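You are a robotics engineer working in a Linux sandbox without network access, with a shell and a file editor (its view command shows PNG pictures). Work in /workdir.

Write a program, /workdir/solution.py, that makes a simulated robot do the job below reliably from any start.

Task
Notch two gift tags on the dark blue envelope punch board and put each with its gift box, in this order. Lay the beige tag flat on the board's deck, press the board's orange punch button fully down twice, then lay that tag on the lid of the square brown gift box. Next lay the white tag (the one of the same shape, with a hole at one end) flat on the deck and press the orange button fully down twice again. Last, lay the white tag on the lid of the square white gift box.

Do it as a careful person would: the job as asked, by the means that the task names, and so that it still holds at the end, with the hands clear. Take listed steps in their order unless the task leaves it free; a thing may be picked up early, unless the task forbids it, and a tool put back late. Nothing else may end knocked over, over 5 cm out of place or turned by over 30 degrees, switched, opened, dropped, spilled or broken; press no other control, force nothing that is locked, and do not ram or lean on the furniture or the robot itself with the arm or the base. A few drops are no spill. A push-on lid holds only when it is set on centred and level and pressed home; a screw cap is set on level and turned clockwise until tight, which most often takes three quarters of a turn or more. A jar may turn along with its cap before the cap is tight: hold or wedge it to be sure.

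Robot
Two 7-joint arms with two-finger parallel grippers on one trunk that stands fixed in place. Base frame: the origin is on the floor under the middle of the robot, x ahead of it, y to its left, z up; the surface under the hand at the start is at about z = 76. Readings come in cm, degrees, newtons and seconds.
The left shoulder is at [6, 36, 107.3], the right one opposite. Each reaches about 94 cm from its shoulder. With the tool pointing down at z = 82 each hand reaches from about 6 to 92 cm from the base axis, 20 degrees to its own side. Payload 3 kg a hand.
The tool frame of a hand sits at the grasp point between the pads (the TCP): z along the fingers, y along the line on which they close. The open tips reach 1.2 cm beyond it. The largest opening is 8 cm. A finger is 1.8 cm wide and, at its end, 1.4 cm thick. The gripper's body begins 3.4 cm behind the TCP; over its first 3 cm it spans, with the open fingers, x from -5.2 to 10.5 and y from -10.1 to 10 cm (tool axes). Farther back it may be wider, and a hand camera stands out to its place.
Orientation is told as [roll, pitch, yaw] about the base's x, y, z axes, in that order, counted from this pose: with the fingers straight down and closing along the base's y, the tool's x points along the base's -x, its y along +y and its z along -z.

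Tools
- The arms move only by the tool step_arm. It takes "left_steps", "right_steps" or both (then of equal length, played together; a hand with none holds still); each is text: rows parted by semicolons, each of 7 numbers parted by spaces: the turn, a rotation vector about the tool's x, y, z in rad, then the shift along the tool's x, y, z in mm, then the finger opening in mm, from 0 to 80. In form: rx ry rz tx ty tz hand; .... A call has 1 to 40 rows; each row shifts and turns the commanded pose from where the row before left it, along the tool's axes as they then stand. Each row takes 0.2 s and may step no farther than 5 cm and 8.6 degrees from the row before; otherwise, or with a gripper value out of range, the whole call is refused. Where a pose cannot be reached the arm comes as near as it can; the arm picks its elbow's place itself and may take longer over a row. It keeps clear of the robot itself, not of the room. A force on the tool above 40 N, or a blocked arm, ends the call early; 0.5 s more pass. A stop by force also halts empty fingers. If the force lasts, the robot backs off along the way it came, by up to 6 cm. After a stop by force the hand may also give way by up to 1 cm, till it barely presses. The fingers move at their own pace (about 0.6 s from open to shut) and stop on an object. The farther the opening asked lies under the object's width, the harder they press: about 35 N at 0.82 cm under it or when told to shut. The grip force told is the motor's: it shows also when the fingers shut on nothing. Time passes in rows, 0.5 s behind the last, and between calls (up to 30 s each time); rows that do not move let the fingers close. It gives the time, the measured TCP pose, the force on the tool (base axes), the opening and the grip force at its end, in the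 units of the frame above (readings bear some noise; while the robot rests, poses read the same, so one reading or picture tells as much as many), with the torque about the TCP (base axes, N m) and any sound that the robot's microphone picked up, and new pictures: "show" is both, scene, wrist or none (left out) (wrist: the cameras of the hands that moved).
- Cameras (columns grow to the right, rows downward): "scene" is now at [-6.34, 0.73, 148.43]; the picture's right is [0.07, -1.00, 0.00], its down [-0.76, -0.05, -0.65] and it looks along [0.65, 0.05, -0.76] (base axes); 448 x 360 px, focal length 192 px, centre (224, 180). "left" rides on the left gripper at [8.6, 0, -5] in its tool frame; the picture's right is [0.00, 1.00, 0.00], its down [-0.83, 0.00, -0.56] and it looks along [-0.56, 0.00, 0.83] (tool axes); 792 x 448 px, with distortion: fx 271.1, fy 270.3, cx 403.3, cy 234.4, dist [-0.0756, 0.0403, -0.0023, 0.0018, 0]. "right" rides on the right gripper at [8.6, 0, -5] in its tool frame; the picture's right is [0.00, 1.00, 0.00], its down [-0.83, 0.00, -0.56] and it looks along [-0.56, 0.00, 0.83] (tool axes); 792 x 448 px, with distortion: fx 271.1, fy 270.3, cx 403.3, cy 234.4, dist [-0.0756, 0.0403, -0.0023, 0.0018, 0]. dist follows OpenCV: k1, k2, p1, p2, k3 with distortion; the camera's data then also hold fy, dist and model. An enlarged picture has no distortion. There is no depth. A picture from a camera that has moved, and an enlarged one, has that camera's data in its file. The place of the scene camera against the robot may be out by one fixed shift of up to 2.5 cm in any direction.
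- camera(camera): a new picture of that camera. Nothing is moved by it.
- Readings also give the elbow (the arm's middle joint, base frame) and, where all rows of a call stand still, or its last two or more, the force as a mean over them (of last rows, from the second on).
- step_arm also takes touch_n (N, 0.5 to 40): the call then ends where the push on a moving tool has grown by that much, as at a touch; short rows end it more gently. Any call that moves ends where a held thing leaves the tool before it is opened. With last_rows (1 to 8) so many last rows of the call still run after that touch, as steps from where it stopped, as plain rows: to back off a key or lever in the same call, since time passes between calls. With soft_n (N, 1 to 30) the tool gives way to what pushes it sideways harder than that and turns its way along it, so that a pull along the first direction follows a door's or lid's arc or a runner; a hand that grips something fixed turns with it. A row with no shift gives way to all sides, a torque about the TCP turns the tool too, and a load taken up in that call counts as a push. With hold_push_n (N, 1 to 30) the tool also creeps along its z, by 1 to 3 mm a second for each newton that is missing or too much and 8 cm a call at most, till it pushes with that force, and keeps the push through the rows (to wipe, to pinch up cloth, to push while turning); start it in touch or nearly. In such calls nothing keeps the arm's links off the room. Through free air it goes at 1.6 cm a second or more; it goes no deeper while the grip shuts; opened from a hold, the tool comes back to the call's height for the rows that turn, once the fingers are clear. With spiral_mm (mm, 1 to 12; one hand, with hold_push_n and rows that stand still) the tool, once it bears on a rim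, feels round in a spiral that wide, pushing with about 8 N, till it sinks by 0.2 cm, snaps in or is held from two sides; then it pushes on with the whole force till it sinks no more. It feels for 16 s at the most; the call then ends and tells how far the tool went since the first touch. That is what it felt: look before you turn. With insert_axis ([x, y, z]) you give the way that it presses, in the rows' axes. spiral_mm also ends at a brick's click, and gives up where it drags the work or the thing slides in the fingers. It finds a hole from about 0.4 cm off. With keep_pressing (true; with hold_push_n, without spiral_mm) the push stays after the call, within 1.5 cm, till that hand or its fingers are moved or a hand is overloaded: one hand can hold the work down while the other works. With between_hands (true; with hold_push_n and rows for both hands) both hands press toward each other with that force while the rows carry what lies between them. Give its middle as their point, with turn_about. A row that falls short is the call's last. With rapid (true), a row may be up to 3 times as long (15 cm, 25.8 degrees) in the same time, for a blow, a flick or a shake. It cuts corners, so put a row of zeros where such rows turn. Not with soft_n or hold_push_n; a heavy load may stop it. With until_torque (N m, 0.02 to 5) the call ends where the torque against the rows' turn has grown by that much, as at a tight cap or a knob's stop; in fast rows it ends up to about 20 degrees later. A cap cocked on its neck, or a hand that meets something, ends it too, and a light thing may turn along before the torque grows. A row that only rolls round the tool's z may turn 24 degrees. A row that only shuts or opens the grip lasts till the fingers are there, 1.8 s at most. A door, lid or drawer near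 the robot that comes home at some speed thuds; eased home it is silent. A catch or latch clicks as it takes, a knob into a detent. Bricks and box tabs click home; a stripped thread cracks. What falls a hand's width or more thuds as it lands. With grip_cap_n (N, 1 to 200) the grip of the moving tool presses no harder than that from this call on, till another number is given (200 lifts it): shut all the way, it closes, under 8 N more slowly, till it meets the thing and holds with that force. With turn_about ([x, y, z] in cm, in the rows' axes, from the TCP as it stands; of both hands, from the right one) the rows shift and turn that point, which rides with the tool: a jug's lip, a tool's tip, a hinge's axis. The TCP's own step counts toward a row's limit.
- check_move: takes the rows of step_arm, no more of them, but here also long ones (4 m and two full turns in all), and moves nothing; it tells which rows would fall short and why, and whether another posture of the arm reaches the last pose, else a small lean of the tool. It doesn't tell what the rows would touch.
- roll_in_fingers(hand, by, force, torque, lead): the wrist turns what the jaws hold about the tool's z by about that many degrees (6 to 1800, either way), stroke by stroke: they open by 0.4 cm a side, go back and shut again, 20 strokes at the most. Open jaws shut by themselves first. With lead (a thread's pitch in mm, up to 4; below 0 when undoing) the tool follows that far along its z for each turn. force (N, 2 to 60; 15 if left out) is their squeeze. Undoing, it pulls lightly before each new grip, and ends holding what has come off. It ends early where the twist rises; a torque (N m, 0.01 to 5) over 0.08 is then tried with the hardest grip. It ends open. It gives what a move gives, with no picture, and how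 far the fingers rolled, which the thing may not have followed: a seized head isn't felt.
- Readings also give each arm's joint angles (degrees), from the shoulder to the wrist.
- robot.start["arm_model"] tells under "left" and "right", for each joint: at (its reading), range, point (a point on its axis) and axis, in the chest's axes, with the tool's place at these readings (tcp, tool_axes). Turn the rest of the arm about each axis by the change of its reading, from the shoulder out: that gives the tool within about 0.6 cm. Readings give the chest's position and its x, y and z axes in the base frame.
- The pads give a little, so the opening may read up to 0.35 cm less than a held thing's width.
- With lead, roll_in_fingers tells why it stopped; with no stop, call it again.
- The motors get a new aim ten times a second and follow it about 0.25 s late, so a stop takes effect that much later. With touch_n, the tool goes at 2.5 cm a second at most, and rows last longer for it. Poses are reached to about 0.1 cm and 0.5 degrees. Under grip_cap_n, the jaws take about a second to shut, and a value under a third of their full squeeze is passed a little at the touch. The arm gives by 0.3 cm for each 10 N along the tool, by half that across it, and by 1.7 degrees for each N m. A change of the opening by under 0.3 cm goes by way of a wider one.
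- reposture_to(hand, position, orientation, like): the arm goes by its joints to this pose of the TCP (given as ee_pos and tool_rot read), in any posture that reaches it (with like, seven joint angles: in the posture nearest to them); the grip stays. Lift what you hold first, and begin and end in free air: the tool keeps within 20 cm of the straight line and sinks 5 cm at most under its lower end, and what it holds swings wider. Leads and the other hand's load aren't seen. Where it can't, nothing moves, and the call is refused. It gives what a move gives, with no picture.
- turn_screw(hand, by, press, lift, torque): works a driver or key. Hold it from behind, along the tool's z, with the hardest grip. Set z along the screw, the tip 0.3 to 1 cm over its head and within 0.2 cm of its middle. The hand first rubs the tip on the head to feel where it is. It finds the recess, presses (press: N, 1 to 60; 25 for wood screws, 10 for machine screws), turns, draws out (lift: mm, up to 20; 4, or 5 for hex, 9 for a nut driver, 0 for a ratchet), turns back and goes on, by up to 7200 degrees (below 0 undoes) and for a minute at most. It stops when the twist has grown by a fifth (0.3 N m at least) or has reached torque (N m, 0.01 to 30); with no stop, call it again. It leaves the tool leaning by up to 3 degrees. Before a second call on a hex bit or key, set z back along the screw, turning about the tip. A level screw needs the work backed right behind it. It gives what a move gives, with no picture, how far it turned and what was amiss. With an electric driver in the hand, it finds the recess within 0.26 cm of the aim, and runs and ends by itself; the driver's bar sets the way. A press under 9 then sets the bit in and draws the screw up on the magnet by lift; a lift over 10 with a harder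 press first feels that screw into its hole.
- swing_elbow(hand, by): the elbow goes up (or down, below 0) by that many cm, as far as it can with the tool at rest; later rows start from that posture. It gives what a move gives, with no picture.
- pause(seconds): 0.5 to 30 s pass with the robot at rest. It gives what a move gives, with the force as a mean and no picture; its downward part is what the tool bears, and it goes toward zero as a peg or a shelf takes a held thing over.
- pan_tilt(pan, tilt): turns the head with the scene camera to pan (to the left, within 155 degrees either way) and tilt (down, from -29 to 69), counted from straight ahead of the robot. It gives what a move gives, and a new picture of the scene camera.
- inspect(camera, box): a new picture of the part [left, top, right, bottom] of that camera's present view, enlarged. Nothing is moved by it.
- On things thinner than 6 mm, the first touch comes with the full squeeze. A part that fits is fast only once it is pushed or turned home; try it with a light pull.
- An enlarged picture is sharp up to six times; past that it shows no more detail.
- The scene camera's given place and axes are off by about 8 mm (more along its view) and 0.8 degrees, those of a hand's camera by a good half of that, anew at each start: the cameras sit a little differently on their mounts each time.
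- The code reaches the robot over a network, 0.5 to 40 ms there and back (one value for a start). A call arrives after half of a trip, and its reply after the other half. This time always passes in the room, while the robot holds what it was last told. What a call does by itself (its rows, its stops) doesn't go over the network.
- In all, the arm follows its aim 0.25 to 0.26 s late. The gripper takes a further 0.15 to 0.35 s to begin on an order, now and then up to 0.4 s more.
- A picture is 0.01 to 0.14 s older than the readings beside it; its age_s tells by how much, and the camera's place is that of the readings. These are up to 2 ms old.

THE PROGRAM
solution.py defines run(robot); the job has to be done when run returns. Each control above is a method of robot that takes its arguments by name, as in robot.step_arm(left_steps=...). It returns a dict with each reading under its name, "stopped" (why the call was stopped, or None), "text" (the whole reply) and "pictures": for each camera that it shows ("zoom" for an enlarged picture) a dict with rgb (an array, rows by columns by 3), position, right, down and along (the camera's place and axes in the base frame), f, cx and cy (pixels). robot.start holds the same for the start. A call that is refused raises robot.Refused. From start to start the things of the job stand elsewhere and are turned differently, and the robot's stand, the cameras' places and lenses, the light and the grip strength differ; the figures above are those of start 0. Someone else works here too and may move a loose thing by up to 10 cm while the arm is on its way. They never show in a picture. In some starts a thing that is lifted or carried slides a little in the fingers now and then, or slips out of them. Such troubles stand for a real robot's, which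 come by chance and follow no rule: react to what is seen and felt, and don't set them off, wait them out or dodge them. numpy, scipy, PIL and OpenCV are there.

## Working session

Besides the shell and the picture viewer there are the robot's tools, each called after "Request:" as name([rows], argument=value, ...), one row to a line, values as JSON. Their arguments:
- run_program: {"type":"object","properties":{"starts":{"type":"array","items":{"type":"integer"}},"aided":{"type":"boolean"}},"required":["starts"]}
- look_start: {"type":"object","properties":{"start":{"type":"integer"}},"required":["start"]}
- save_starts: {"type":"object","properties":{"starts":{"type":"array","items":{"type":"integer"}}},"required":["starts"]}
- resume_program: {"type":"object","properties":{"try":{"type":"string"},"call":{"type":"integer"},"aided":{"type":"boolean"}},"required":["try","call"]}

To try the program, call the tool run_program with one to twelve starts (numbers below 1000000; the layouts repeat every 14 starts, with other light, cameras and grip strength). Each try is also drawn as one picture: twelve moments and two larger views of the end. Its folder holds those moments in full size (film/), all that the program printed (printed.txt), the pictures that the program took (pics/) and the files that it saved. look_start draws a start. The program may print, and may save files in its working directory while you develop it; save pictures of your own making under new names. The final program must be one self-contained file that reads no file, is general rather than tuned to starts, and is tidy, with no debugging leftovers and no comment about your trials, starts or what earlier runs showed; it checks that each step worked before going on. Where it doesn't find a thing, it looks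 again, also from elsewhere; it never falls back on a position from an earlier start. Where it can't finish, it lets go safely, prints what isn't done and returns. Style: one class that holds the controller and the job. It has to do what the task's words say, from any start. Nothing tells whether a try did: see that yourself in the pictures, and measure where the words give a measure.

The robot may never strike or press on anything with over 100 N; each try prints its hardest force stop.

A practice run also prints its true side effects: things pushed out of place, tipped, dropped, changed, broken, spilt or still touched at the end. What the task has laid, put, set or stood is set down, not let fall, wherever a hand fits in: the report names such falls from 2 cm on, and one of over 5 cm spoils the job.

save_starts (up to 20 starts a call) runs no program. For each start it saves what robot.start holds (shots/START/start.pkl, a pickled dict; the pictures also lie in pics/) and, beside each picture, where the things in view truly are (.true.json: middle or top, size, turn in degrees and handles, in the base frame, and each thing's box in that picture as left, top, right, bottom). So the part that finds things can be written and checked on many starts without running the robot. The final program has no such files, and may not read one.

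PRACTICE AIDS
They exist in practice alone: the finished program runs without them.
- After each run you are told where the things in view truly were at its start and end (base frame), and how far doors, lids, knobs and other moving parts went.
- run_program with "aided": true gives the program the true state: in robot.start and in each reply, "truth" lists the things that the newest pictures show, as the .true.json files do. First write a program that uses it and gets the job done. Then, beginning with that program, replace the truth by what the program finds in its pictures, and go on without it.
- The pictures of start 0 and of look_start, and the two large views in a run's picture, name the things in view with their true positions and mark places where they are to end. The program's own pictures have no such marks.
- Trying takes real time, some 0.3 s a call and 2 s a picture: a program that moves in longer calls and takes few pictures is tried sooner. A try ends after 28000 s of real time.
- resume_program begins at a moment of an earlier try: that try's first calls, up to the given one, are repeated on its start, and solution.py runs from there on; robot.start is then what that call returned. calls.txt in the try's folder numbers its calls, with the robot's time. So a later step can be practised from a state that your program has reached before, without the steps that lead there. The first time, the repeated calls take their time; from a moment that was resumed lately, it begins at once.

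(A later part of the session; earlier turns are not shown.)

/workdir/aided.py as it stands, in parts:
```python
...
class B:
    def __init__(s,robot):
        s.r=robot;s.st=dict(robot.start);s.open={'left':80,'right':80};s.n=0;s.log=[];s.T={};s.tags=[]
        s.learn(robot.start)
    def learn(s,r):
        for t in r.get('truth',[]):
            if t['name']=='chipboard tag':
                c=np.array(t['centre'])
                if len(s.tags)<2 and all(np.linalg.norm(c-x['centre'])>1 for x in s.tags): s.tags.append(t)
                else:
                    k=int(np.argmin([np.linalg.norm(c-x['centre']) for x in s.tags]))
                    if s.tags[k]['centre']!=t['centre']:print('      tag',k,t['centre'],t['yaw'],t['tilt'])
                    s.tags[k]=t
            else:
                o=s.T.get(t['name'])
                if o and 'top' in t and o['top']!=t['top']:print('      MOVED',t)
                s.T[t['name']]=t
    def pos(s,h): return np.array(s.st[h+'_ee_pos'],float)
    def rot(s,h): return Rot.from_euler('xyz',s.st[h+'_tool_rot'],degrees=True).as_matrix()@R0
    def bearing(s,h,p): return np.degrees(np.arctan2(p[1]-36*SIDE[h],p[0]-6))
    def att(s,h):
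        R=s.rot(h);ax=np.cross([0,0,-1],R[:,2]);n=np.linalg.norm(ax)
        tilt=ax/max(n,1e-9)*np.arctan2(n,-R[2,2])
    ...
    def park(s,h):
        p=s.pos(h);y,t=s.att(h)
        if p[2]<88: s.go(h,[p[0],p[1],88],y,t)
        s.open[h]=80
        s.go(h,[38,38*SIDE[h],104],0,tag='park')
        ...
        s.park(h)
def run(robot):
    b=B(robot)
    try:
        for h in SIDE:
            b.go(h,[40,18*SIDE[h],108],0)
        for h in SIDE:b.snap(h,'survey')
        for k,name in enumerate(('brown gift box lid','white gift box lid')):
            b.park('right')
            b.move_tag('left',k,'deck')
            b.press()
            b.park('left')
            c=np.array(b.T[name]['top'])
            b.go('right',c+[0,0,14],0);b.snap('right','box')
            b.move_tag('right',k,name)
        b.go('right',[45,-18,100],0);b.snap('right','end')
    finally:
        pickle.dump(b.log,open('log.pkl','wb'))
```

```bash
cd /workdir; grep -v "  tag " runs/003_start10/printed.txt | sed -n 4,42p | cut -c1-170; grep -h "MOVED\|reach\|sound\|heard" runs/003_*/printed.txt | cut -c1-200 | head -20
```

```text
4 hover left t 7.8 [65.75, 2.46, 90.16] [0.1, 0.2, -77.2] F [-0.2, 0.1, -0.1] w 7.96 0.1 el 128.46  
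5 low left t 9.0 [65.81, 2.64, 80.08] [-0.2, -0.2, -76.7] F [0.9, -0.6, 0.4] w 6.6 0.1 el 123.74  
6 touch left t 12.2 [65.63, 2.64, 77.23] [-0.1, -0.2, -76.8] F [0.8, -1.0, 0.0] w 6.6 0.0 el 122.13 stopped in row 13 (left hand): the force on the tool changed by as muc
7 grip left t 13.8 [65.65, 2.66, 77.23] [-0.1, -0.2, -77.1] F [0.4, -0.3, -0.1] w 5.29 26.9 el 122.13  
8 lift left t 14.9 [65.6, 2.57, 78.74] [-0.1, -0.2, -77.1] F [-0.6, 0.3, -0.4] w 5.29 27.1 el 123.17  
9  left t 16.1 [65.57, 2.65, 81.71] [0.1, 0.2, -77.1] F [0.7, 0.7, -0.2] w 5.29 27.0 el 124.92  
10 carry left t 17.8 [76.07, 0.22, 81.79] [-0.2, -0.2, -89.9] F [0.1, -0.6, -0.7] w 5.29 27.2 el 112.66  
11 touch left t 21.6 [76.07, 0.45, 78.43] [0.2, 0.2, -89.9] F [-0.9, 0.6, -0.1] w 5.29 27.0 el 111.28 stopped in row 16 (left hand): the force on the tool changed by as m
12 grip left t 22.7 [76.06, 0.45, 78.43] [0.2, 0.2, -89.9] F [-0.1, 0.0, 0.3] w 6.59 0.1 el 111.28  
13  left t 23.6 [76.14, 0.41, 80.36] [0.2, 0.2, -89.9] F [-0.3, -1.0, 0.6] w 6.59 0.0 el 112.28  
14  left t 24.7 [76.07, 0.49, 90.29] [0.2, 0.2, -89.9] F [0.0, 0.1, -1.1] w 7.99 0.1 el 117.42  
15 park left t 28.1 [38.09, 38.22, 103.93] [-0.4, -0.2, 0.0] F [-0.1, 0.2, 0.0] w 7.99 0.1 el 136.81  
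16 board right t 31.4 [74.55, -7.03, 95.72] [-0.1, 0.0, 22.7] F [-1.1, -0.1, -0.2] w 8.01 0.1 el 125.26  
lean 38
17  right t 37.0 [74.55, -7.2, 93.74] [0.2, 38.1, -156.7] F [0.4, 0.6, 0.3] w 0.0 21.4 el 128.22  
18  right t 38.5 [87.61, -1.81, 87.11] [-0.6, 37.6, -157.6] F [-0.2, 0.0, -0.3] w 0.0 20.8 el 111.08  
19  right t 39.4 [87.41, -1.79, 83.16] [0.3, 38.2, -157.1] F [-0.4, -0.9, -1.0] w 0.0 21.5 el 108.38  
20 touch right t 42.5 [87.46, -1.7, 81.16] [0.3, 38.3, -157.1] F [-0.4, -0.1, 0.0] w 0.0 21.1 el 106.42 stopped in row 13 (right hand): the force on the tool changed by a
21  right t 44.4 [87.46, -1.7, 80.62] [0.2, 38.9, -157.2] F [2.9, 1.8, 7.9] w 0.0 20.9 el 105.56  ['heard: click']
22  right t 45.6 [87.43, -1.69, 80.51] [0.2, 38.9, -157.2] F [1.9, 1.4, 10.6] w 0.0 20.8 el 105.79  
      now 0.64
23  right t 46.7 [87.43, -1.71, 80.33] [0.2, 39.0, -157.2] F [1.0, 0.9, 11.7] w 0.0 21.2 el 105.54  
      now 0.8
24  right t 47.8 [87.42, -1.71, 80.33] [0.2, 39.2, -157.2] F [2.0, 0.5, 14.6] w 0.0 22.0 el 105.54  
      now 0.8
25  right t 48.9 [87.42, -1.72, 80.32] [0.2, 39.3, -157.2] F [1.9, 2.3, 16.6] w 0.0 21.6 el 105.77  
      now 0.8
26  right t 50.0 [87.41, -1.72, 80.32] [0.2, 39.6, -157.2] F [2.6, 1.9, 19.9] w 0.0 21.0 el 105.77  
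      now 0.8
27  right t 52.0 [87.5, -1.73, 82.1] [0.3, 38.3, -157.1] F [0.1, -0.1, -1.0] w 0.0 21.4 el 107.19  
28 touch right t 53.9 [87.49, -1.69, 81.14] [0.3, 38.3, -157.1] F [-0.1, 0.1, 0.4] w 0.0 21.2 el 106.28 stopped in row 7 (right hand): the force on the tool changed by as
29  right t 55.8 [87.47, -1.7, 80.63] [0.2, 38.9, -157.2] F [2.3, 1.2, 8.6] w 0.0 20.8 el 106.11  ['heard: click']
30  right t 56.9 [87.49, -1.71, 80.46] [0.2, 38.9, -157.2] F [1.3, 2.1, 10.4] w 0.0 20.9 el 105.54  
      now 0.67
31  right t 58.0 [87.49, -1.73, 80.31] [0.2, 39.0, -157.2] F [1.9, 0.5, 11.0] w 0.0 21.2 el 105.37  
      now 0.8
32  right t 59.1 [87.48, -1.73, 80.31] [0.2, 39.2, -157.2] F [2.6, 0.2, 14.6] w 0.0 21.3 el 105.37  
      now 0.8
33  right t 60.3 [87.48, -1.73, 80.3] [0.2, 39.3, -157.2] F [1.0, -0.2, 17.7] w 0.0 20.9 el 105.37  
21  right t 40.7 [77.58, -1.76, 80.32] [0.2, -1.4, 25.7] F [1.3, 1.1, 9.9] w 0.0 30.1 el 111.49  ['heard: click']
28  right t 51.0 [77.69, -1.75, 80.36] [0.1, -1.3, 25.7] F [1.9, -1.8, 8.6] w 0.0 30.6 el 111.45  ['heard: click']
      MOVED {'name': 'punch board deck', 'top': [68.9, 0.3, 77.2], 'size': [22.0, 12.4], 'yaw': -90.0}
      MOVED {'name': 'brown gift box lid', 'top': [50.0, -13.9, 79.7], 'size': [6.8, 6.8], 'yaw': -90.0}
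      MOVED {'name': 'punch board deck', 'top': [69.0, 0.3, 77.2], 'size': [22.0, 12.4], 'yaw': -90.0}
71  right t 129.9 [77.56, -1.77, 80.23] [0.0, -1.3, 25.6] F [0.3, -0.5, 10.4] w 0.0 29.9 el 111.51  ['heard: click']
      MOVED {'name': 'punch board deck', 'top': [68.9, 0.3, 77.2], 'size': [22.0, 12.4], 'yaw': -90.0}
78  right t 140.3 [77.64, -1.84, 80.35] [0.0, -1.3, 25.6] F [0.7, -0.5, 9.4] w 0.0 30.2 el 111.45  ['heard: click']
88 hover right t 158.5 [52.47, 28.21, 94.93] [-0.2, -0.1, 102.8] F [-0.4, 1.1, 0.3] w 8.03 0.1 el 115.27  ['right hand out of reach, approached as far as the arm can: row 15 (row 15: the arm would mee
89 low right t 160.3 [52.44, 28.85, 91.63] [-0.1, -0.2, 104.3] F [-0.9, 0.8, 0.1] w 6.59 0.0 el 111.21  ['right hand out of reach, approached as far as the arm can: row 2 (row 2: the arm would meet th
21  right t 44.4 [87.46, -1.7, 80.62] [0.2, 38.9, -157.2] F [2.9, 1.8, 7.9] w 0.0 20.9 el 105.56  ['heard: click']
29  right t 55.8 [87.47, -1.7, 80.63] [0.2, 38.9, -157.2] F [2.3, 1.2, 8.6] w 0.0 20.8 el 106.11  ['heard: click']
71  right t 140.3 [87.53, -1.75, 80.61] [0.1, 37.6, -157.2] F [0.9, 0.3, 8.7] w 0.01 20.8 el 103.37  ['heard: click']
79  right t 151.7 [87.57, -1.72, 80.6] [0.1, 37.6, -157.2] F [0.3, 0.3, 8.8] w 0.01 21.7 el 103.34  ['heard: click']
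22  left t 43.0 [87.68, 3.12, 80.58] [0.3, 34.2, 158.3] F [3.3, -2.7, 9.2] w 0.01 21.3 el 106.77  ['heard: click']
30  left t 54.4 [87.81, 3.1, 80.66] [0.3, 33.9, 158.4] F [-0.2, -1.6, 8.2] w 0.01 21.2 el 106.01  ['heard: click']
      MOVED {'name': 'punch board deck', 'top': [79.1, 5.3, 77.2], 'size': [22.0, 12.4], 'yaw': -90.0}
76  left t 141.3 [87.48, 3.15, 80.48] [-0.2, 33.8, 158.5] F [2.7, -2.1, 10.5] w 0.0 22.6 el 104.8  ['heard: click']
      MOVED {'name': 'punch board deck', 'top': [79.0, 5.4, 77.2], 'size': [22.0, 12.4], 'yaw': -90.0}
      MOVED {'name': 'punch board deck', 'top': [79.0, 5.3, 77.2], 'size': [22.0, 12.4], 'yaw': -90.0}
```

```bash
cd /workdir; python3 - <<'E'
s=open('aided.py').read()
old=s[s.index("    def learn(s,r):"):s.index("    def pos(s,h)")]
new='''    def learn(s,r):
        ts=[t for t in r.get('truth',[]) if t['name']=='chipboard tag']
        if not s.tags: s.tags=ts
        elif len(ts)==2:
            for k in range(2):
                if ts[k]['centre']!=s.tags[k]['centre']:print('      tag',k,ts[k]['centre'],ts[k]['yaw'],ts[k]['tilt'])
            s.tags=ts
        elif len(ts)==1:
            t=ts[0];o=s.tags[1-s.active]
            k=1-s.active if np.linalg.norm(np.array(t['centre'])-o['centre'])<0.5 else s.active
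            if s.tags[k]['centre']!=t['centre']:print('      tag',k,t['centre'],t['yaw'],t['tilt'])
            s.tags=list(s.tags);s.tags[k]=t
        for t in r.get('truth',[]):
            if t['name']!='chipboard tag':
                o=s.T.get(t['name'])
                if o and 'top' in t and np.linalg.norm(np.subtract(o['top'],t['top']))>0.25:print('      MOVED',t)
                s.T[t['name']]=t
'''
s=s.replace(old,new).replace("s.tags=[]\n","s.tags=[];s.active=0\n").replace("            b.park('right')\n","            b.active=k;b.park('right')\n")
s=s.replace("def run(robot):\n","def run(robot):\n    import sys\n    out=sys.stdout;sys.stdout=open('trace.txt','w')\n").replace("        pickle.dump(b.log","        sys.stdout.close();sys.stdout=out\n        pickle.dump(b.log")
open('aided.py','w').write(s)
E
cp aided.py solution.py
```

```text
(no output)
```

Request:
run_program(starts=[3,4,5,6,7,8,9,11,12,13], aided=true)

```text
start 3: the program ran to its end; ended at 240 s after 181 calls; force stops 0; side effects: none; picture: runs/004_start3/film.png
truly, at the start (base frame, cm): chipboard tag middle [52.0, 12.7, 76.1], turned 75.0 degrees; punch board deck top [79.0, 0.3, 77.2], turned -90.0 degrees; orange punch button middle [87.5, -1.7, 79.1], slid to -0.0 (shut 0.0, open 0.8); brown gift box lid top [60.0, -14.0, 79.7], turned -90.0 degrees; chipboard tag middle [61.3, 23.6, 76.1], turned -5.0 degrees; white gift box lid top [60.0, -27.0, 79.7], turned -90.0 degrees; gift box lid middle [60.0, -27.0, 78.9], turned -90.0 degrees; gift box lid middle [60.0, -14.0, 78.9], turned -90.0 degrees; circle punch lever middle [74.7, -32.6, 80.2], turned to -0.0 degrees (shut 0.0, open 7.0); gift box middle [60.0, -27.0, 77.7], turned -90.0 degrees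; gift box middle [60.0, -14.0, 77.7], turned -90.0 degrees; circle punch middle [75.4, -32.5, 77.5], turned -86.0 degrees; scoring tool middle [84.7, -17.9, 76.7], turned 13.0 degrees; heart punch lever middle [75.4, -43.4, 80.3], turned to -0.0 degrees (shut 0.0, open 7.0); heart punch middle [75.9, -43.5, 77.5], turned -95.0 degrees; card square middle [75.4, 33.6, 76.3]
truly, at the end (base frame, cm): chipboard tag middle [60.3, -14.0, 79.8], turned 0.0 degrees; punch board deck top [79.0, 0.3, 77.2], turned -90.0 degrees; orange punch button middle [87.4, -1.7, 79.1], slid to -0.0 (shut 0.0, open 0.8); brown gift box lid top [60.0, -14.0, 79.7], turned -90.0 degrees; chipboard tag middle [59.8, -26.9, 79.8], turned 180.0 degrees; white gift box lid top [60.0, -27.0, 79.7], turned -90.0 degrees; gift box lid middle [60.0, -14.0, 78.9], turned -90.0 degrees; gift box lid middle [60.0, -27.0, 78.9], turned -90.0 degrees; gift box middle [60.0, -14.0, 77.7], turned -90.0 degrees; gift box middle [60.0, -27.0, 77.7], turned -90.0 degrees; card square middle [55.0, 55.0, 76.0]; circle punch lever middle [74.7, -32.6, 80.2], turned to -0.0 degrees (shut 0.0, open 7.0); circle punch middle [75.4, -32.5, 77.5], turned -86.0 degrees; heart punch lever middle [75.4, -43.4, 80.3], turned to -0.0 degrees (shut 0.0, open 7.0)
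truly, parts that move: orange punch button slides from 0 (shut) to 8 (open) mm: -0 at the start, -0 to 8 on the way, -0 at the end; circle punch lever turns from 0 (shut) to 7 (open) degrees: -0 at the start, -0 to -0 on the way, -0 at the end; heart punch lever turns from 0 (shut) to 7 (open) degrees: -0 at the start, -0 to -0 on the way, -0 at the end; kitchen scale tare button slides from 0 (shut) to 2 (open) mm: -0 at the start, -0 to -0 on the way, -0 at the end; flower embosser lever turns from 0 (shut) to 7 (open) degrees: -0 at the start, -0 to -0 on the way, -0 at the end

start 4: the program ran to its end; ended at 189 s after 152 calls; force stops 1, the hardest at 40 N; side effects: none; picture: runs/004_start4/film.png
truly, at the start (base frame, cm): chipboard tag middle [40.4, 7.8, 76.1], turned 140.0 degrees; punch board deck top [69.0, 0.3, 77.2], turned -90.0 degrees; orange punch button middle [77.5, -1.7, 79.1], slid to -0.0 (shut 0.0, open 0.8); brown gift box lid top [50.0, -14.0, 79.7], turned -90.0 degrees; chipboard tag middle [53.2, 12.6, 76.1], turned -97.0 degrees; white gift box lid top [50.0, -27.0, 79.7], turned -90.0 degrees; circle punch lever middle [64.7, -32.6, 80.2], turned to -0.0 degrees (shut 0.0, open 7.0); gift box lid middle [50.0, -27.0, 78.9], turned -90.0 degrees; circle punch middle [65.4, -32.5, 77.5], turned -86.0 degrees; heart punch lever middle [65.4, -43.4, 80.3], turned to -0.0 degrees (shut 0.0, open 7.0); gift box middle [50.0, -27.0, 77.7], turned -90.0 degrees; heart punch middle [65.9, -43.5, 77.5], turned -95.0 degrees; gift box lid middle [50.0, -14.0, 78.9], turned -90.0 degrees; gift box middle [50.0, -14.0, 77.7], turned -90.0 degrees; scoring tool middle [74.7, -17.9, 76.7], turned 13.0 degrees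; flower embosser lever middle [66.3, -55.1, 80.8], turned to -0.0 degrees (shut 0.0, open 7.0)
truly, at the end (base frame, cm): chipboard tag middle [49.8, -14.0, 79.8], turned 0.0 degrees; punch board deck top [69.1, 0.3, 77.2], turned -90.0 degrees; orange punch button middle [77.5, -1.7, 79.1], slid to -0.0 (shut 0.0, open 0.8); brown gift box lid top [50.0, -14.0, 79.7], turned -90.0 degrees; chipboard tag middle [50.2, -27.0, 79.8], turned 180.0 degrees; white gift box lid top [50.1, -27.0, 79.7], turned -90.0 degrees; gift box lid middle [50.0, -14.0, 78.9], turned -90.0 degrees; gift box lid middle [50.1, -27.0, 78.9], turned -90.0 degrees; gift box middle [50.0, -14.0, 77.7], turned -90.0 degrees; gift box middle [50.1, -27.0, 77.7], turned -90.0 degrees; circle punch lever middle [64.7, -32.6, 80.2], turned to -0.0 degrees (shut 0.0, open 7.0); card square middle [45.0, 55.0, 76.0]; circle punch middle [65.4, -32.5, 77.5], turned -86.0 degrees; scoring tool middle [74.7, -18.0, 76.7], turned 13.0 degrees; heart punch lever middle [65.4, -43.4, 80.3], turned to -0.0 degrees (shut 0.0, open 7.0); card square middle [65.4, 33.6, 76.3]
truly, parts that move: orange punch button slides from 0 (shut) to 8 (open) mm: -0 at the start, -0 to 8 on the way, -0 at the end; circle punch lever turns from 0 (shut) to 7 (open) degrees: -0 at the start, -0 to -0 on the way, -0 at the end; heart punch lever turns from 0 (shut) to 7 (open) degrees: -0 at the start, -0 to -0 on the way, -0 at the end; flower embosser lever turns from 0 (shut) to 7 (open) degrees: -0 at the start, -0 to -0 on the way, -0 at the end

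start 5: the program ran to its end; ended at 199 s after 138 calls; force stops 1, the hardest at 40 N; side effects: none; picture: runs/004_start5/film.png
truly, at the start (base frame, cm): chipboard tag middle [51.2, -1.4, 76.1], turned -79.0 degrees; punch board deck top [74.0, 0.3, 77.2], turned -90.0 degrees; orange punch button middle [82.5, -1.7, 79.1], slid to -0.0 (shut 0.0, open 0.8); brown gift box lid top [55.0, -14.0, 79.7], turned -90.0 degrees; chipboard tag middle [60.2, 7.2, 76.1], turned 112.0 degrees; white gift box lid top [55.0, -27.0, 79.7], turned -90.0 degrees; gift box lid middle [55.0, -27.0, 78.9], turned -90.0 degrees; gift box middle [55.0, -27.0, 77.7], turned -90.0 degrees; circle punch lever middle [69.7, -32.6, 80.2], turned to -0.0 degrees (shut 0.0, open 7.0); gift box lid middle [55.0, -14.0, 78.9], turned -90.0 degrees; gift box middle [55.0, -14.0, 77.7], turned -90.0 degrees; heart punch lever middle [70.4, -43.4, 80.3], turned to -0.0 degrees (shut 0.0, open 7.0); circle punch middle [70.4, -32.5, 77.5], turned -86.0 degrees; heart punch middle [70.9, -43.5, 77.5], turned -95.0 degrees; flower embosser lever middle [71.3, -55.1, 80.8], turned to -0.0 degrees (shut 0.0, open 7.0); card square middle [70.4, 33.6, 76.3]
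truly, at the end (base frame, cm): chipboard tag middle [55.2, -13.9, 79.8], turned 180.0 degrees; punch board deck top [74.0, 0.3, 77.2], turned -90.0 degrees; orange punch button middle [82.4, -1.7, 79.1], slid to -0.0 (shut 0.0, open 0.8); brown gift box lid top [55.0, -14.0, 79.7], turned -90.0 degrees; chipboard tag middle [54.9, -26.9, 79.8], turned 0.0 degrees; white gift box lid top [55.0, -27.0, 79.7], turned -90.0 degrees; gift box lid middle [55.0, -14.0, 78.9], turned -90.0 degrees; gift box lid middle [55.0, -27.0, 78.9], turned -90.0 degrees; gift box middle [55.0, -14.0, 77.7], turned -90.0 degrees; gift box middle [55.0, -27.0, 77.7], turned -90.0 degrees; circle punch lever middle [69.7, -32.6, 80.2], turned to -0.0 degrees (shut 0.0, open 7.0); card square middle [50.0, 55.0, 76.0]; circle punch middle [70.4, -32.5, 77.5], turned -86.0 degrees; heart punch lever middle [70.4, -43.4, 80.3], turned to -0.0 degrees (shut 0.0, open 7.0); scoring tool middle [79.7, -18.0, 76.7], turned 13.0 degrees; envelope punch board middle [76.6, -1.8, 77.5], turned -90.0 degrees
truly, parts that move: orange punch button slides from 0 (shut) to 8 (open) mm: -0 at the start, -0 to 8 on the way, -0 at the end; circle punch lever turns from 0 (shut) to 7 (open) degrees: -0 at the start, -0 to -0 on the way, -0 at the end; heart punch lever turns from 0 (shut) to 7 (open) degrees: -0 at the start, -0 to -0 on the way, -0 at the end; flower embosser lever turns from 0 (shut) to 7 (open) degrees: -0 at the start, -0 to -0 on the way, -0 at the end; green ink pad lid turns from 0 (shut) to 180 (open) degrees: -0 at the start, -0 to -0 on the way, -0 at the end

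start 6: the program ran to its end; ended at 198 s after 142 calls; force stops 0; side effects: none; picture: runs/004_start6/film.png
truly, at the start (base frame, cm): chipboard tag middle [48.3, 0.1, 76.1], turned 98.0 degrees; punch board deck top [74.0, 0.3, 77.2], turned -90.0 degrees; orange punch button middle [82.5, -1.7, 79.1], slid to -0.0 (shut 0.0, open 0.8); brown gift box lid top [55.0, -14.0, 79.7], turned -90.0 degrees; chipboard tag middle [52.2, 19.5, 76.1], turned 119.0 degrees; white gift box lid top [55.0, -27.0, 79.7], turned -90.0 degrees; card square middle [70.4, 33.6, 76.3]; gift box lid middle [55.0, -27.0, 78.9], turned -90.0 degrees; craft mat middle [78.1, 31.5, 76.1], turned -86.0 degrees; circle punch lever middle [69.7, -32.6, 80.2], turned to -0.0 degrees (shut 0.0, open 7.0); gift box middle [55.0, -27.0, 77.7], turned -90.0 degrees; gift box lid middle [55.0, -14.0, 78.9], turned -90.0 degrees; envelope punch board middle [76.6, -1.8, 77.5], turned -90.0 degrees; gift box middle [55.0, -14.0, 77.7], turned -90.0 degrees; circle punch middle [70.4, -32.5, 77.5], turned -86.0 degrees; card square middle [84.4, 35.1, 76.3]
truly, at the end (base frame, cm): chipboard tag middle [55.1, -13.9, 79.8], turned 0.0 degrees; punch board deck top [74.0, 0.3, 77.2], turned -90.0 degrees; orange punch button middle [82.4, -1.7, 79.1], slid to -0.0 (shut 0.0, open 0.8); brown gift box lid top [55.0, -14.0, 79.7], turned -90.0 degrees; chipboard tag middle [55.0, -27.0, 79.8], turned 0.0 degrees; white gift box lid top [55.0, -27.0, 79.7], turned -90.0 degrees; gift box lid middle [55.0, -14.0, 78.9], turned -90.0 degrees; gift box lid middle [55.0, -27.0, 78.9], turned -90.0 degrees; gift box middle [55.0, -14.0, 77.7], turned -90.0 degrees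; gift box middle [55.0, -27.0, 77.7], turned -90.0 degrees; card square middle [50.0, 55.0, 76.0]; circle punch lever middle [69.7, -32.6, 80.2], turned to -0.0 degrees (shut 0.0, open 7.0); circle punch middle [70.4, -32.5, 77.5], turned -86.0 degrees; heart punch lever middle [70.4, -43.4, 80.3], turned to -0.0 degrees (shut 0.0, open 7.0); scoring tool middle [79.7, -18.0, 76.7], turned 13.0 degrees; envelope punch board middle [76.6, -1.8, 77.5], turned -90.0 degrees
truly, parts that move: orange punch button slides from 0 (shut) to 8 (open) mm: -0 at the start, -0 to 8 on the way, -0 at the end; circle punch lever turns from 0 (shut) to 7 (open) degrees: -0 at the start, -0 to -0 on the way, -0 at the end; heart punch lever turns from 0 (shut) to 7 (open) degrees: -0 at the start, -0 to -0 on the way, -0 at the end; flower embosser lever turns from 0 (shut) to 7 (open) degrees: -0 at the start, -0 to -0 on the way, -0 at the end

start 7: the program ran to its end; ended at 194 s after 151 calls; force stops 0; side effects: none; picture: runs/004_start7/film.png
truly, at the start (base frame, cm): chipboard tag middle [47.0, -3.1, 76.1], turned 54.0 degrees; punch board deck top [69.0, 0.3, 77.2], turned -90.0 degrees; orange punch button middle [77.5, -1.7, 79.1], slid to -0.0 (shut 0.0, open 0.8); brown gift box lid top [50.0, -14.0, 79.7], turned -90.0 degrees; chipboard tag middle [49.5, 10.6, 76.1], turned -106.0 degrees; white gift box lid top [50.0, -27.0, 79.7], turned -90.0 degrees; gift box lid middle [50.0, -27.0, 78.9], turned -90.0 degrees; gift box middle [50.0, -27.0, 77.7], turned -90.0 degrees; gift box lid middle [50.0, -14.0, 78.9], turned -90.0 degrees; gift box middle [50.0, -14.0, 77.7], turned -90.0 degrees; circle punch lever middle [64.7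, -32.6, 80.2], turned to -0.0 degrees (shut 0.0, open 7.0); card square middle [65.4, 33.6, 76.3]; circle punch middle [65.3, -32.5, 77.5], turned -86.0 degrees; craft mat middle [73.1, 31.5, 76.1], turned -86.0 degrees; heart punch lever middle [65.4, -43.5, 80.3], turned to -0.0 degrees (shut 0.0, open 7.0); heart punch middle [65.8, -43.5, 77.5], turned -95.0 degrees
truly, at the end (base frame, cm): chipboard tag middle [50.0, -14.1, 79.8], turned 0.0 degrees; punch board deck top [69.0, 0.3, 77.2], turned -90.0 degrees; orange punch button middle [77.5, -1.7, 79.1], slid to -0.0 (shut 0.0, open 0.8); brown gift box lid top [50.0, -14.0, 79.7], turned -90.0 degrees; chipboard tag middle [50.0, -27.0, 79.8], turned 180.0 degrees; white gift box lid top [50.0, -27.0, 79.7], turned -90.0 degrees; gift box lid middle [50.0, -14.0, 78.9], turned -90.0 degrees; gift box lid middle [50.0, -27.0, 78.9], turned -90.0 degrees; gift box middle [50.0, -14.0, 77.7], turned -90.0 degrees; gift box middle [50.0, -27.0, 77.7], turned -90.0 degrees; circle punch lever middle [64.7, -32.6, 80.2], turned to -0.0 degrees (shut 0.0, open 7.0); card square middle [45.0, 55.0, 76.0]; circle punch middle [65.3, -32.5, 77.5], turned -86.0 degrees; scoring tool middle [74.7, -18.0, 76.7], turned 13.0 degrees; heart punch lever middle [65.4, -43.5, 80.3], turned to -0.0 degrees (shut 0.0, open 7.0); envelope punch board middle [71.6, -1.8, 77.5], turned -90.0 degrees
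truly, parts that move: orange punch button slides from 0 (shut) to 8 (open) mm: -0 at the start, -0 to 8 on the way, -0 at the end; circle punch lever turns from 0 (shut) to 7 (open) degrees: -0 at the start, -0 to -0 on the way, -0 at the end; heart punch lever turns from 0 (shut) to 7 (open) degrees: -0 at the start, -0 to -0 on the way, -0 at the end; flower embosser lever turns from 0 (shut) to 7 (open) degrees: -0 at the start, -0 to -0 on the way, -0 at the end

start 8: the program ran to its end; ended at 200 s after 136 calls; force stops 0; side effects: none; picture: runs/004_start8/film.png
truly, at the start (base frame, cm): chipboard tag middle [46.1, 2.4, 76.1], turned -17.0 degrees; punch board deck top [74.0, 0.3, 77.2], turned -90.0 degrees; orange punch button middle [82.5, -1.7, 79.1], slid to -0.0 (shut 0.0, open 0.8); brown gift box lid top [55.0, -14.0, 79.7], turned -90.0 degrees; chipboard tag middle [57.3, 8.8, 76.1], turned 10.0 degrees; white gift box lid top [55.0, -27.0, 79.7], turned -90.0 degrees; gift box lid middle [55.0, -27.0, 78.9], turned -90.0 degrees; gift box middle [55.0, -27.0, 77.7], turned -90.0 degrees; gift box lid middle [55.0, -14.0, 78.9], turned -90.0 degrees; gift box middle [55.0, -14.0, 77.7], turned -90.0 degrees; card square middle [70.4, 33.5, 76.3]; circle punch lever middle [69.7, -32.6, 80.2], turned to -0.0 degrees (shut 0.0, open 7.0); craft mat middle [78.1, 31.5, 76.1], turned -86.0 degrees; circle punch middle [70.3, -32.5, 77.5], turned -86.0 degrees; heart punch lever middle [70.4, -43.5, 80.3], turned to -0.0 degrees (shut 0.0, open 7.0); heart punch middle [70.8, -43.5, 77.5], turned -95.0 degrees
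truly, at the end (base frame, cm): chipboard tag middle [55.1, -14.1, 79.8], turned -180.0 degrees; punch board deck top [74.0, 0.3, 77.2], turned -90.0 degrees; orange punch button middle [82.4, -1.7, 79.1], slid to -0.0 (shut 0.0, open 0.8); brown gift box lid top [55.0, -14.0, 79.7], turned -90.0 degrees; chipboard tag middle [55.0, -27.0, 79.8], turned -180.0 degrees; white gift box lid top [55.0, -27.0, 79.7], turned -90.0 degrees; gift box lid middle [55.0, -14.0, 78.9], turned -90.0 degrees; gift box lid middle [55.0, -27.0, 78.9], turned -90.0 degrees; gift box middle [55.0, -14.0, 77.7], turned -90.0 degrees; gift box middle [55.0, -27.0, 77.7], turned -90.0 degrees; circle punch lever middle [69.7, -32.6, 80.2], turned to -0.0 degrees (shut 0.0, open 7.0); card square middle [50.0, 55.0, 76.0]; circle punch middle [70.3, -32.5, 77.5], turned -86.0 degrees; heart punch lever middle [70.4, -43.5, 80.3], turned to -0.0 degrees (shut 0.0, open 7.0); scoring tool middle [79.7, -18.0, 76.7], turned 13.0 degrees; envelope punch board middle [76.6, -1.8, 77.5], turned -90.0 degrees
truly, parts that move: orange punch button slides from 0 (shut) to 8 (open) mm: -0 at the start, -0 to 8 on the way, -0 at the end; circle punch lever turns from 0 (shut) to 7 (open) degrees: -0 at the start, -0 to -0 on the way, -0 at the end; heart punch lever turns from 0 (shut) to 7 (open) degrees: -0 at the start, -0 to -0 on the way, -0 at the end; flower embosser lever turns from 0 (shut) to 7 (open) degrees: -0 at the start, -0 to -0 on the way, -0 at the end

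start 9: the program ran to its end; ended at 197 s after 136 calls; force stops 0; side effects: none; picture: runs/004_start9/film.png
truly, at the start (base frame, cm): chipboard tag middle [45.4, -7.3, 76.1], turned 87.0 degrees; punch board deck top [74.0, 0.3, 77.2], turned -90.0 degrees; orange punch button middle [82.5, -1.7, 79.1], slid to -0.0 (shut 0.0, open 0.8); brown gift box lid top [55.0, -14.0, 79.7], turned -90.0 degrees; chipboard tag middle [53.0, 12.6, 76.1], turned 42.0 degrees; white gift box lid top [55.0, -27.0, 79.7], turned -90.0 degrees; gift box lid middle [55.0, -27.0, 78.9], turned -90.0 degrees; gift box middle [55.0, -27.0, 77.7], turned -90.0 degrees; gift box lid middle [55.0, -14.0, 78.9], turned -90.0 degrees; card square middle [70.4, 33.5, 76.3]; gift box middle [55.0, -14.0, 77.7], turned -90.0 degrees; craft mat middle [78.1, 31.5, 76.1], turned -86.0 degrees; envelope punch board middle [76.6, -1.8, 77.5], turned -90.0 degrees; circle punch lever middle [69.7, -32.6, 80.2], turned to -0.0 degrees (shut 0.0, open 7.0); grid paper pad middle [79.9, -1.5, 76.2], turned -86.0 degrees; circle punch middle [70.3, -32.5, 77.5], turned -86.0 degrees
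truly, at the end (base frame, cm): chipboard tag middle [55.1, -14.0, 79.8], turned 0.0 degrees; punch board deck top [74.0, 0.3, 77.2], turned -90.0 degrees; orange punch button middle [82.4, -1.7, 79.1], slid to -0.0 (shut 0.0, open 0.8); brown gift box lid top [55.0, -14.0, 79.7], turned -90.0 degrees; chipboard tag middle [54.7, -27.0, 79.8], turned 180.0 degrees; white gift box lid top [55.0, -27.0, 79.7], turned -90.0 degrees; gift box lid middle [55.0, -14.0, 78.9], turned -90.0 degrees; gift box lid middle [55.0, -27.0, 78.9], turned -90.0 degrees; gift box middle [55.0, -14.0, 77.7], turned -90.0 degrees; gift box middle [55.0, -27.0, 77.7], turned -90.0 degrees; circle punch lever middle [69.7, -32.6, 80.2], turned to -0.0 degrees (shut 0.0, open 7.0); card square middle [50.0, 55.0, 76.0]; circle punch middle [70.3, -32.5, 77.5], turned -86.0 degrees; heart punch lever middle [70.4, -43.5, 80.3], turned to -0.0 degrees (shut 0.0, open 7.0); scoring tool middle [79.7, -18.0, 76.7], turned 13.0 degrees; envelope punch board middle [76.6, -1.8, 77.5], turned -90.0 degrees
truly, parts that move: orange punch button slides from 0 (shut) to 8 (open) mm: -0 at the start, -0 to 8 on the way, -0 at the end; circle punch lever turns from 0 (shut) to 7 (open) degrees: -0 at the start, -0 to -0 on the way, -0 at the end; heart punch lever turns from 0 (shut) to 7 (open) degrees: -0 at the start, -0 to -0 on the way, -0 at the end; flower embosser lever turns from 0 (shut) to 7 (open) degrees: -0 at the start, -0 to -0 on the way, -0 at the end; kitchen scale tare button slides from 0 (shut) to 2 (open) mm: -0 at the start, -0 to -0 on the way, -0 at the end

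start 11: the program ran to its end; ended at 203 s after 143 calls; force stops 1, the hardest at 40 N; side effects: none; picture: runs/004_start11/film.png
truly, at the start (base frame, cm): chipboard tag middle [54.6, 1.9, 76.1], turned -73.0 degrees; punch board deck top [79.0, 0.3, 77.2], turned -90.0 degrees; orange punch button middle [87.5, -1.7, 79.1], slid to -0.0 (shut 0.0, open 0.8); brown gift box lid top [60.0, -14.0, 79.7], turned -90.0 degrees; chipboard tag middle [46.1, 9.6, 76.1], turned 112.0 degrees; white gift box lid top [60.0, -27.0, 79.7], turned -90.0 degrees; gift box lid middle [60.0, -27.0, 78.9], turned -90.0 degrees; gift box lid middle [60.0, -14.0, 78.9], turned -90.0 degrees; gift box middle [60.0, -27.0, 77.7], turned -90.0 degrees; gift box middle [60.0, -14.0, 77.7], turned -90.0 degrees; circle punch lever middle [74.7, -32.6, 80.2], turned to -0.0 degrees (shut 0.0, open 7.0); circle punch middle [75.4, -32.5, 77.5], turned -86.0 degrees; heart punch lever middle [75.4, -43.4, 80.3], turned to -0.0 degrees (shut 0.0, open 7.0); card square middle [75.4, 33.6, 76.3]; heart punch middle [75.9, -43.5, 77.5], turned -95.0 degrees; scoring tool middle [84.7, -17.9, 76.7], turned 13.0 degrees
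truly, at the end (base frame, cm): chipboard tag middle [59.9, -14.0, 79.8], turned -180.0 degrees; punch board deck top [79.0, 0.3, 77.2], turned -90.0 degrees; orange punch button middle [87.4, -1.7, 79.1], slid to -0.0 (shut 0.0, open 0.8); brown gift box lid top [60.0, -14.0, 79.7], turned -90.0 degrees; chipboard tag middle [60.0, -27.0, 79.8], turned 0.0 degrees; white gift box lid top [60.0, -27.0, 79.7], turned -90.0 degrees; gift box lid middle [60.0, -14.0, 78.9], turned -90.0 degrees; gift box lid middle [60.0, -27.0, 78.9], turned -90.0 degrees; gift box middle [60.0, -14.0, 77.7], turned -90.0 degrees; gift box middle [60.0, -27.0, 77.7], turned -90.0 degrees; card square middle [55.0, 55.0, 76.0]; circle punch lever middle [74.7, -32.6, 80.2], turned to -0.0 degrees (shut 0.0, open 7.0); circle punch middle [75.4, -32.5, 77.5], turned -86.0 degrees; heart punch lever middle [75.4, -43.4, 80.3], turned to -0.0 degrees (shut 0.0, open 7.0)
truly, parts that move: orange punch button slides from 0 (shut) to 8 (open) mm: -0 at the start, -0 to 8 on the way, -0 at the end; circle punch lever turns from 0 (shut) to 7 (open) degrees: -0 at the start, -0 to -0 on the way, -0 at the end; heart punch lever turns from 0 (shut) to 7 (open) degrees: -0 at the start, -0 to -0 on the way, -0 at the end; flower embosser lever turns from 0 (shut) to 7 (open) degrees: -0 at the start, -0 to -0 on the way, -0 at the end

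start 12: the program ran to its end; ended at 177 s after 135 calls; force stops 0; side effects: none; picture: runs/004_start12/film.png
truly, at the start (base frame, cm): chipboard tag middle [53.2, 6.1, 76.1], turned 38.0 degrees; punch board deck top [69.0, 0.3, 77.2], turned -90.0 degrees; orange punch button middle [77.5, -1.7, 79.1], slid to -0.0 (shut 0.0, open 0.8); brown gift box lid top [50.0, -14.0, 79.7], turned -90.0 degrees; chipboard tag middle [41.0, 8.4, 76.1], turned 103.0 degrees; white gift box lid top [50.0, -27.0, 79.7], turned -90.0 degrees; gift box lid middle [50.0, -27.0, 78.9], turned -90.0 degrees; gift box middle [50.0, -27.0, 77.7], turned -90.0 degrees; gift box lid middle [50.0, -14.0, 78.9], turned -90.0 degrees; circle punch lever middle [64.7, -32.6, 80.2], turned to -0.0 degrees (shut 0.0, open 7.0); gift box middle [50.0, -14.0, 77.7], turned -90.0 degrees; circle punch middle [65.4, -32.5, 77.5], turned -86.0 degrees; heart punch lever middle [65.4, -43.4, 80.3], turned to -0.0 degrees (shut 0.0, open 7.0); card square middle [65.4, 33.6, 76.3]; envelope punch board middle [71.6, -1.8, 77.5], turned -90.0 degrees; craft mat middle [73.1, 31.5, 76.1], turned -86.0 degrees
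truly, at the end (base frame, cm): chipboard tag middle [50.1, -14.0, 79.8], turned 0.0 degrees; punch board deck top [69.0, 0.3, 77.2], turned -90.0 degrees; orange punch button middle [77.5, -1.7, 79.1], slid to -0.0 (shut 0.0, open 0.8); brown gift box lid top [50.0, -14.0, 79.7], turned -90.0 degrees; chipboard tag middle [50.1, -26.9, 79.8], turned 0.0 degrees; white gift box lid top [50.0, -27.0, 79.7], turned -90.0 degrees; gift box lid middle [50.0, -14.0, 78.9], turned -90.0 degrees; gift box lid middle [50.0, -27.0, 78.9], turned -90.0 degrees; gift box middle [50.0, -14.0, 77.7], turned -90.0 degrees; gift box middle [50.0, -27.0, 77.7], turned -90.0 degrees; circle punch lever middle [64.7, -32.6, 80.2], turned to -0.0 degrees (shut 0.0, open 7.0); card square middle [45.0, 55.0, 76.0]; circle punch middle [65.4, -32.5, 77.5], turned -86.0 degrees; scoring tool middle [74.7, -17.9, 76.7], turned 13.0 degrees; heart punch lever middle [65.4, -43.4, 80.3], turned to -0.0 degrees (shut 0.0, open 7.0); envelope punch board middle [71.6, -1.8, 77.5], turned -90.0 degrees
truly, parts that move: orange punch button slides from 0 (shut) to 8 (open) mm: -0 at the start, -0 to 8 on the way, -0 at the end; circle punch lever turns from 0 (shut) to 7 (open) degrees: -0 at the start, -0 to -0 on the way, -0 at the end; heart punch lever turns from 0 (shut) to 7 (open) degrees: -0 at the start, -0 to -0 on the way, -0 at the end; flower embosser lever turns from 0 (shut) to 7 (open) degrees: -0 at the start, -0 to -0 on the way, -0 at the end

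start 13: the program ran to its end; ended at 220 s after 168 calls; force stops 0; side effects: none; picture: runs/004_start13/film.png
truly, at the start (base frame, cm): chipboard tag middle [45.4, -4.4, 76.1], turned -115.0 degrees; punch board deck top [74.0, 5.3, 77.2], turned -90.0 degrees; orange punch button middle [82.5, 3.3, 79.1], slid to -0.0 (shut 0.0, open 0.8); brown gift box lid top [55.0, -9.0, 79.7], turned -90.0 degrees; chipboard tag middle [44.0, 18.2, 76.1], turned -90.0 degrees; white gift box lid top [55.0, -22.0, 79.7], turned -90.0 degrees; gift box lid middle [55.0, -22.0, 78.9], turned -90.0 degrees; gift box middle [55.0, -22.0, 77.7], turned -90.0 degrees; card square middle [70.4, 38.5, 76.3]; gift box lid middle [55.0, -9.0, 78.9], turned -90.0 degrees; gift box middle [55.0, -9.0, 77.7], turned -90.0 degrees; craft mat middle [78.1, 36.5, 76.1], turned -86.0 degrees; circle punch lever middle [69.7, -27.6, 80.2], turned to -0.0 degrees (shut 0.0, open 7.0); envelope punch board middle [76.6, 3.2, 77.5], turned -90.0 degrees; card square middle [84.4, 40.1, 76.3]; circle punch middle [70.3, -27.5, 77.5], turned -86.0 degrees
truly, at the end (base frame, cm): chipboard tag middle [55.1, -9.0, 79.8], turned -180.0 degrees; punch board deck top [74.0, 5.3, 77.2], turned -90.0 degrees; orange punch button middle [82.5, 3.3, 79.1], slid to -0.0 (shut 0.0, open 0.8); brown gift box lid top [55.0, -9.0, 79.7], turned -90.0 degrees; chipboard tag middle [54.9, -22.0, 79.8], turned 180.0 degrees; white gift box lid top [55.0, -22.0, 79.7], turned -90.0 degrees; gift box lid middle [55.0, -22.0, 78.9], turned -90.0 degrees; gift box lid middle [55.0, -9.0, 78.9], turned -90.0 degrees; gift box middle [55.0, -22.0, 77.7], turned -90.0 degrees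; gift box middle [55.0, -9.0, 77.7], turned -90.0 degrees; circle punch lever middle [69.7, -27.6, 80.2], turned to -0.0 degrees (shut 0.0, open 7.0); circle punch middle [70.3, -27.5, 77.5], turned -86.0 degrees; card square middle [50.0, 60.0, 76.0]; heart punch lever middle [70.4, -38.5, 80.3], turned to -0.0 degrees (shut 0.0, open 7.0); heart punch middle [70.8, -38.5, 77.5], turned -95.0 degrees; scoring tool middle [79.7, -12.9, 76.7], turned 13.0 degrees
truly, parts that move: orange punch button slides from 0 (shut) to 8 (open) mm: -0 at the start, -0 to 8 on the way, -0 at the end; circle punch lever turns from 0 (shut) to 7 (open) degrees: -0 at the start, -0 to -0 on the way, -0 at the end; heart punch lever turns from 0 (shut) to 7 (open) degrees: -0 at the start, -0 to -0 on the way, -0 at the end; flower embosser lever turns from 0 (shut) to 7 (open) degrees: -0 at the start, -0 to -0 on the way, -0 at the end; green ink pad lid turns from 0 (shut) to 180 (open) degrees: -0 at the start, -0 to -0 on the way, -0 at the end
```

```bash
cd /workdir; for s in 4 5 11; do echo "== $s"; grep -v "      tag\| now" runs/004_start$s/trace.txt | grep -B2 -A1 "stopped in" | grep -v "by as much" | grep -B1 -A1 "stopped in" | cut -c1-260; done; echo; grep -H "MOVED\|reach\|thud" runs/004_*/trace.txt | cut -c1-250; for s in 3 4 5 6 7 8 9 11 12 13; do echo "== $s" $(grep -c hover runs/004_start$s/trace.txt) $(grep -c "lift" runs/004_start$s/trace.txt) $(grep "      tag" runs/004_start$s/trace.txt | awk '$NF>2' | wc -l); done
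```

```text
== 4
5 low left t 8.6 [40.41, 7.65, 80.19] [0.0, 0.1, -39.8] F [-0.2, 0.7, 0.2] w 6.59 0.0 el 135.15  
6 touch left t 11.9 [40.25, 8.01, 77.25] [0.0, 0.0, -39.8] F [0.4, 0.3, 0.2] w 6.59 0.1 el 133.83 stopped in row 14 (left hand): the force on the tool passed its limit at 40 N (the readings are from after the ['stops so far: 1, the hardest at 40 N']
7 grip left t 13.5 [40.25, 8.02, 77.26] [0.0, 0.0, -39.8] F [-0.4, -0.4, 0.5] w 5.31 22.3 el 133.83  ['stops so far: 1, the hardest at 40 N']
== 5
55 low left t 107.2 [59.96, 6.92, 79.87] [0.0, -0.2, -68.2] F [-0.1, -0.3, -0.3] w 6.57 0.1 el 128.36  
56 touch left t 110.5 [60.17, 7.27, 77.22] [0.0, -0.1, -68.2] F [-0.1, -0.2, 0.2] w 6.57 0.1 el 126.67 stopped in row 14 (left hand): the force on the tool passed its limit at 40 N (the readings are from after the ['stops so far: 1, the hardest at 40 N']
57 grip left t 112.2 [60.16, 7.26, 77.25] [0.0, -0.1, -68.2] F [0.0, -0.3, 0.2] w 5.28 41.0 el 126.93  ['stops so far: 1, the hardest at 40 N']
== 11
58 low left t 110.0 [46.1, 9.65, 80.1] [0.2, 0.1, -67.9] F [-0.1, -0.3, 0.9] w 6.59 0.1 el 133.75  
59 touch left t 113.4 [46.09, 9.6, 77.22] [0.1, 0.0, -67.9] F [-0.8, 0.9, 1.1] w 6.59 0.2 el 132.36 stopped in row 14 (left hand): the force on the tool passed its limit at 40 N (the readings are from after the ['stops so far: 1, the hardest at 40 N']
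60 grip left t 115.1 [46.09, 9.6, 77.22] [0.1, 0.0, -67.9] F [-1.7, 0.2, 0.3] w 5.26 34.2 el 132.36  ['stops so far: 1, the hardest at 40 N']

== 3 7 7 8
== 4 5 5 0
== 5 4 4 0
== 6 5 4 0
== 7 5 5 0
== 8 4 4 0
== 9 4 4 0
== 11 5 4 0
== 12 4 4 0
== 13 6 6 0
```

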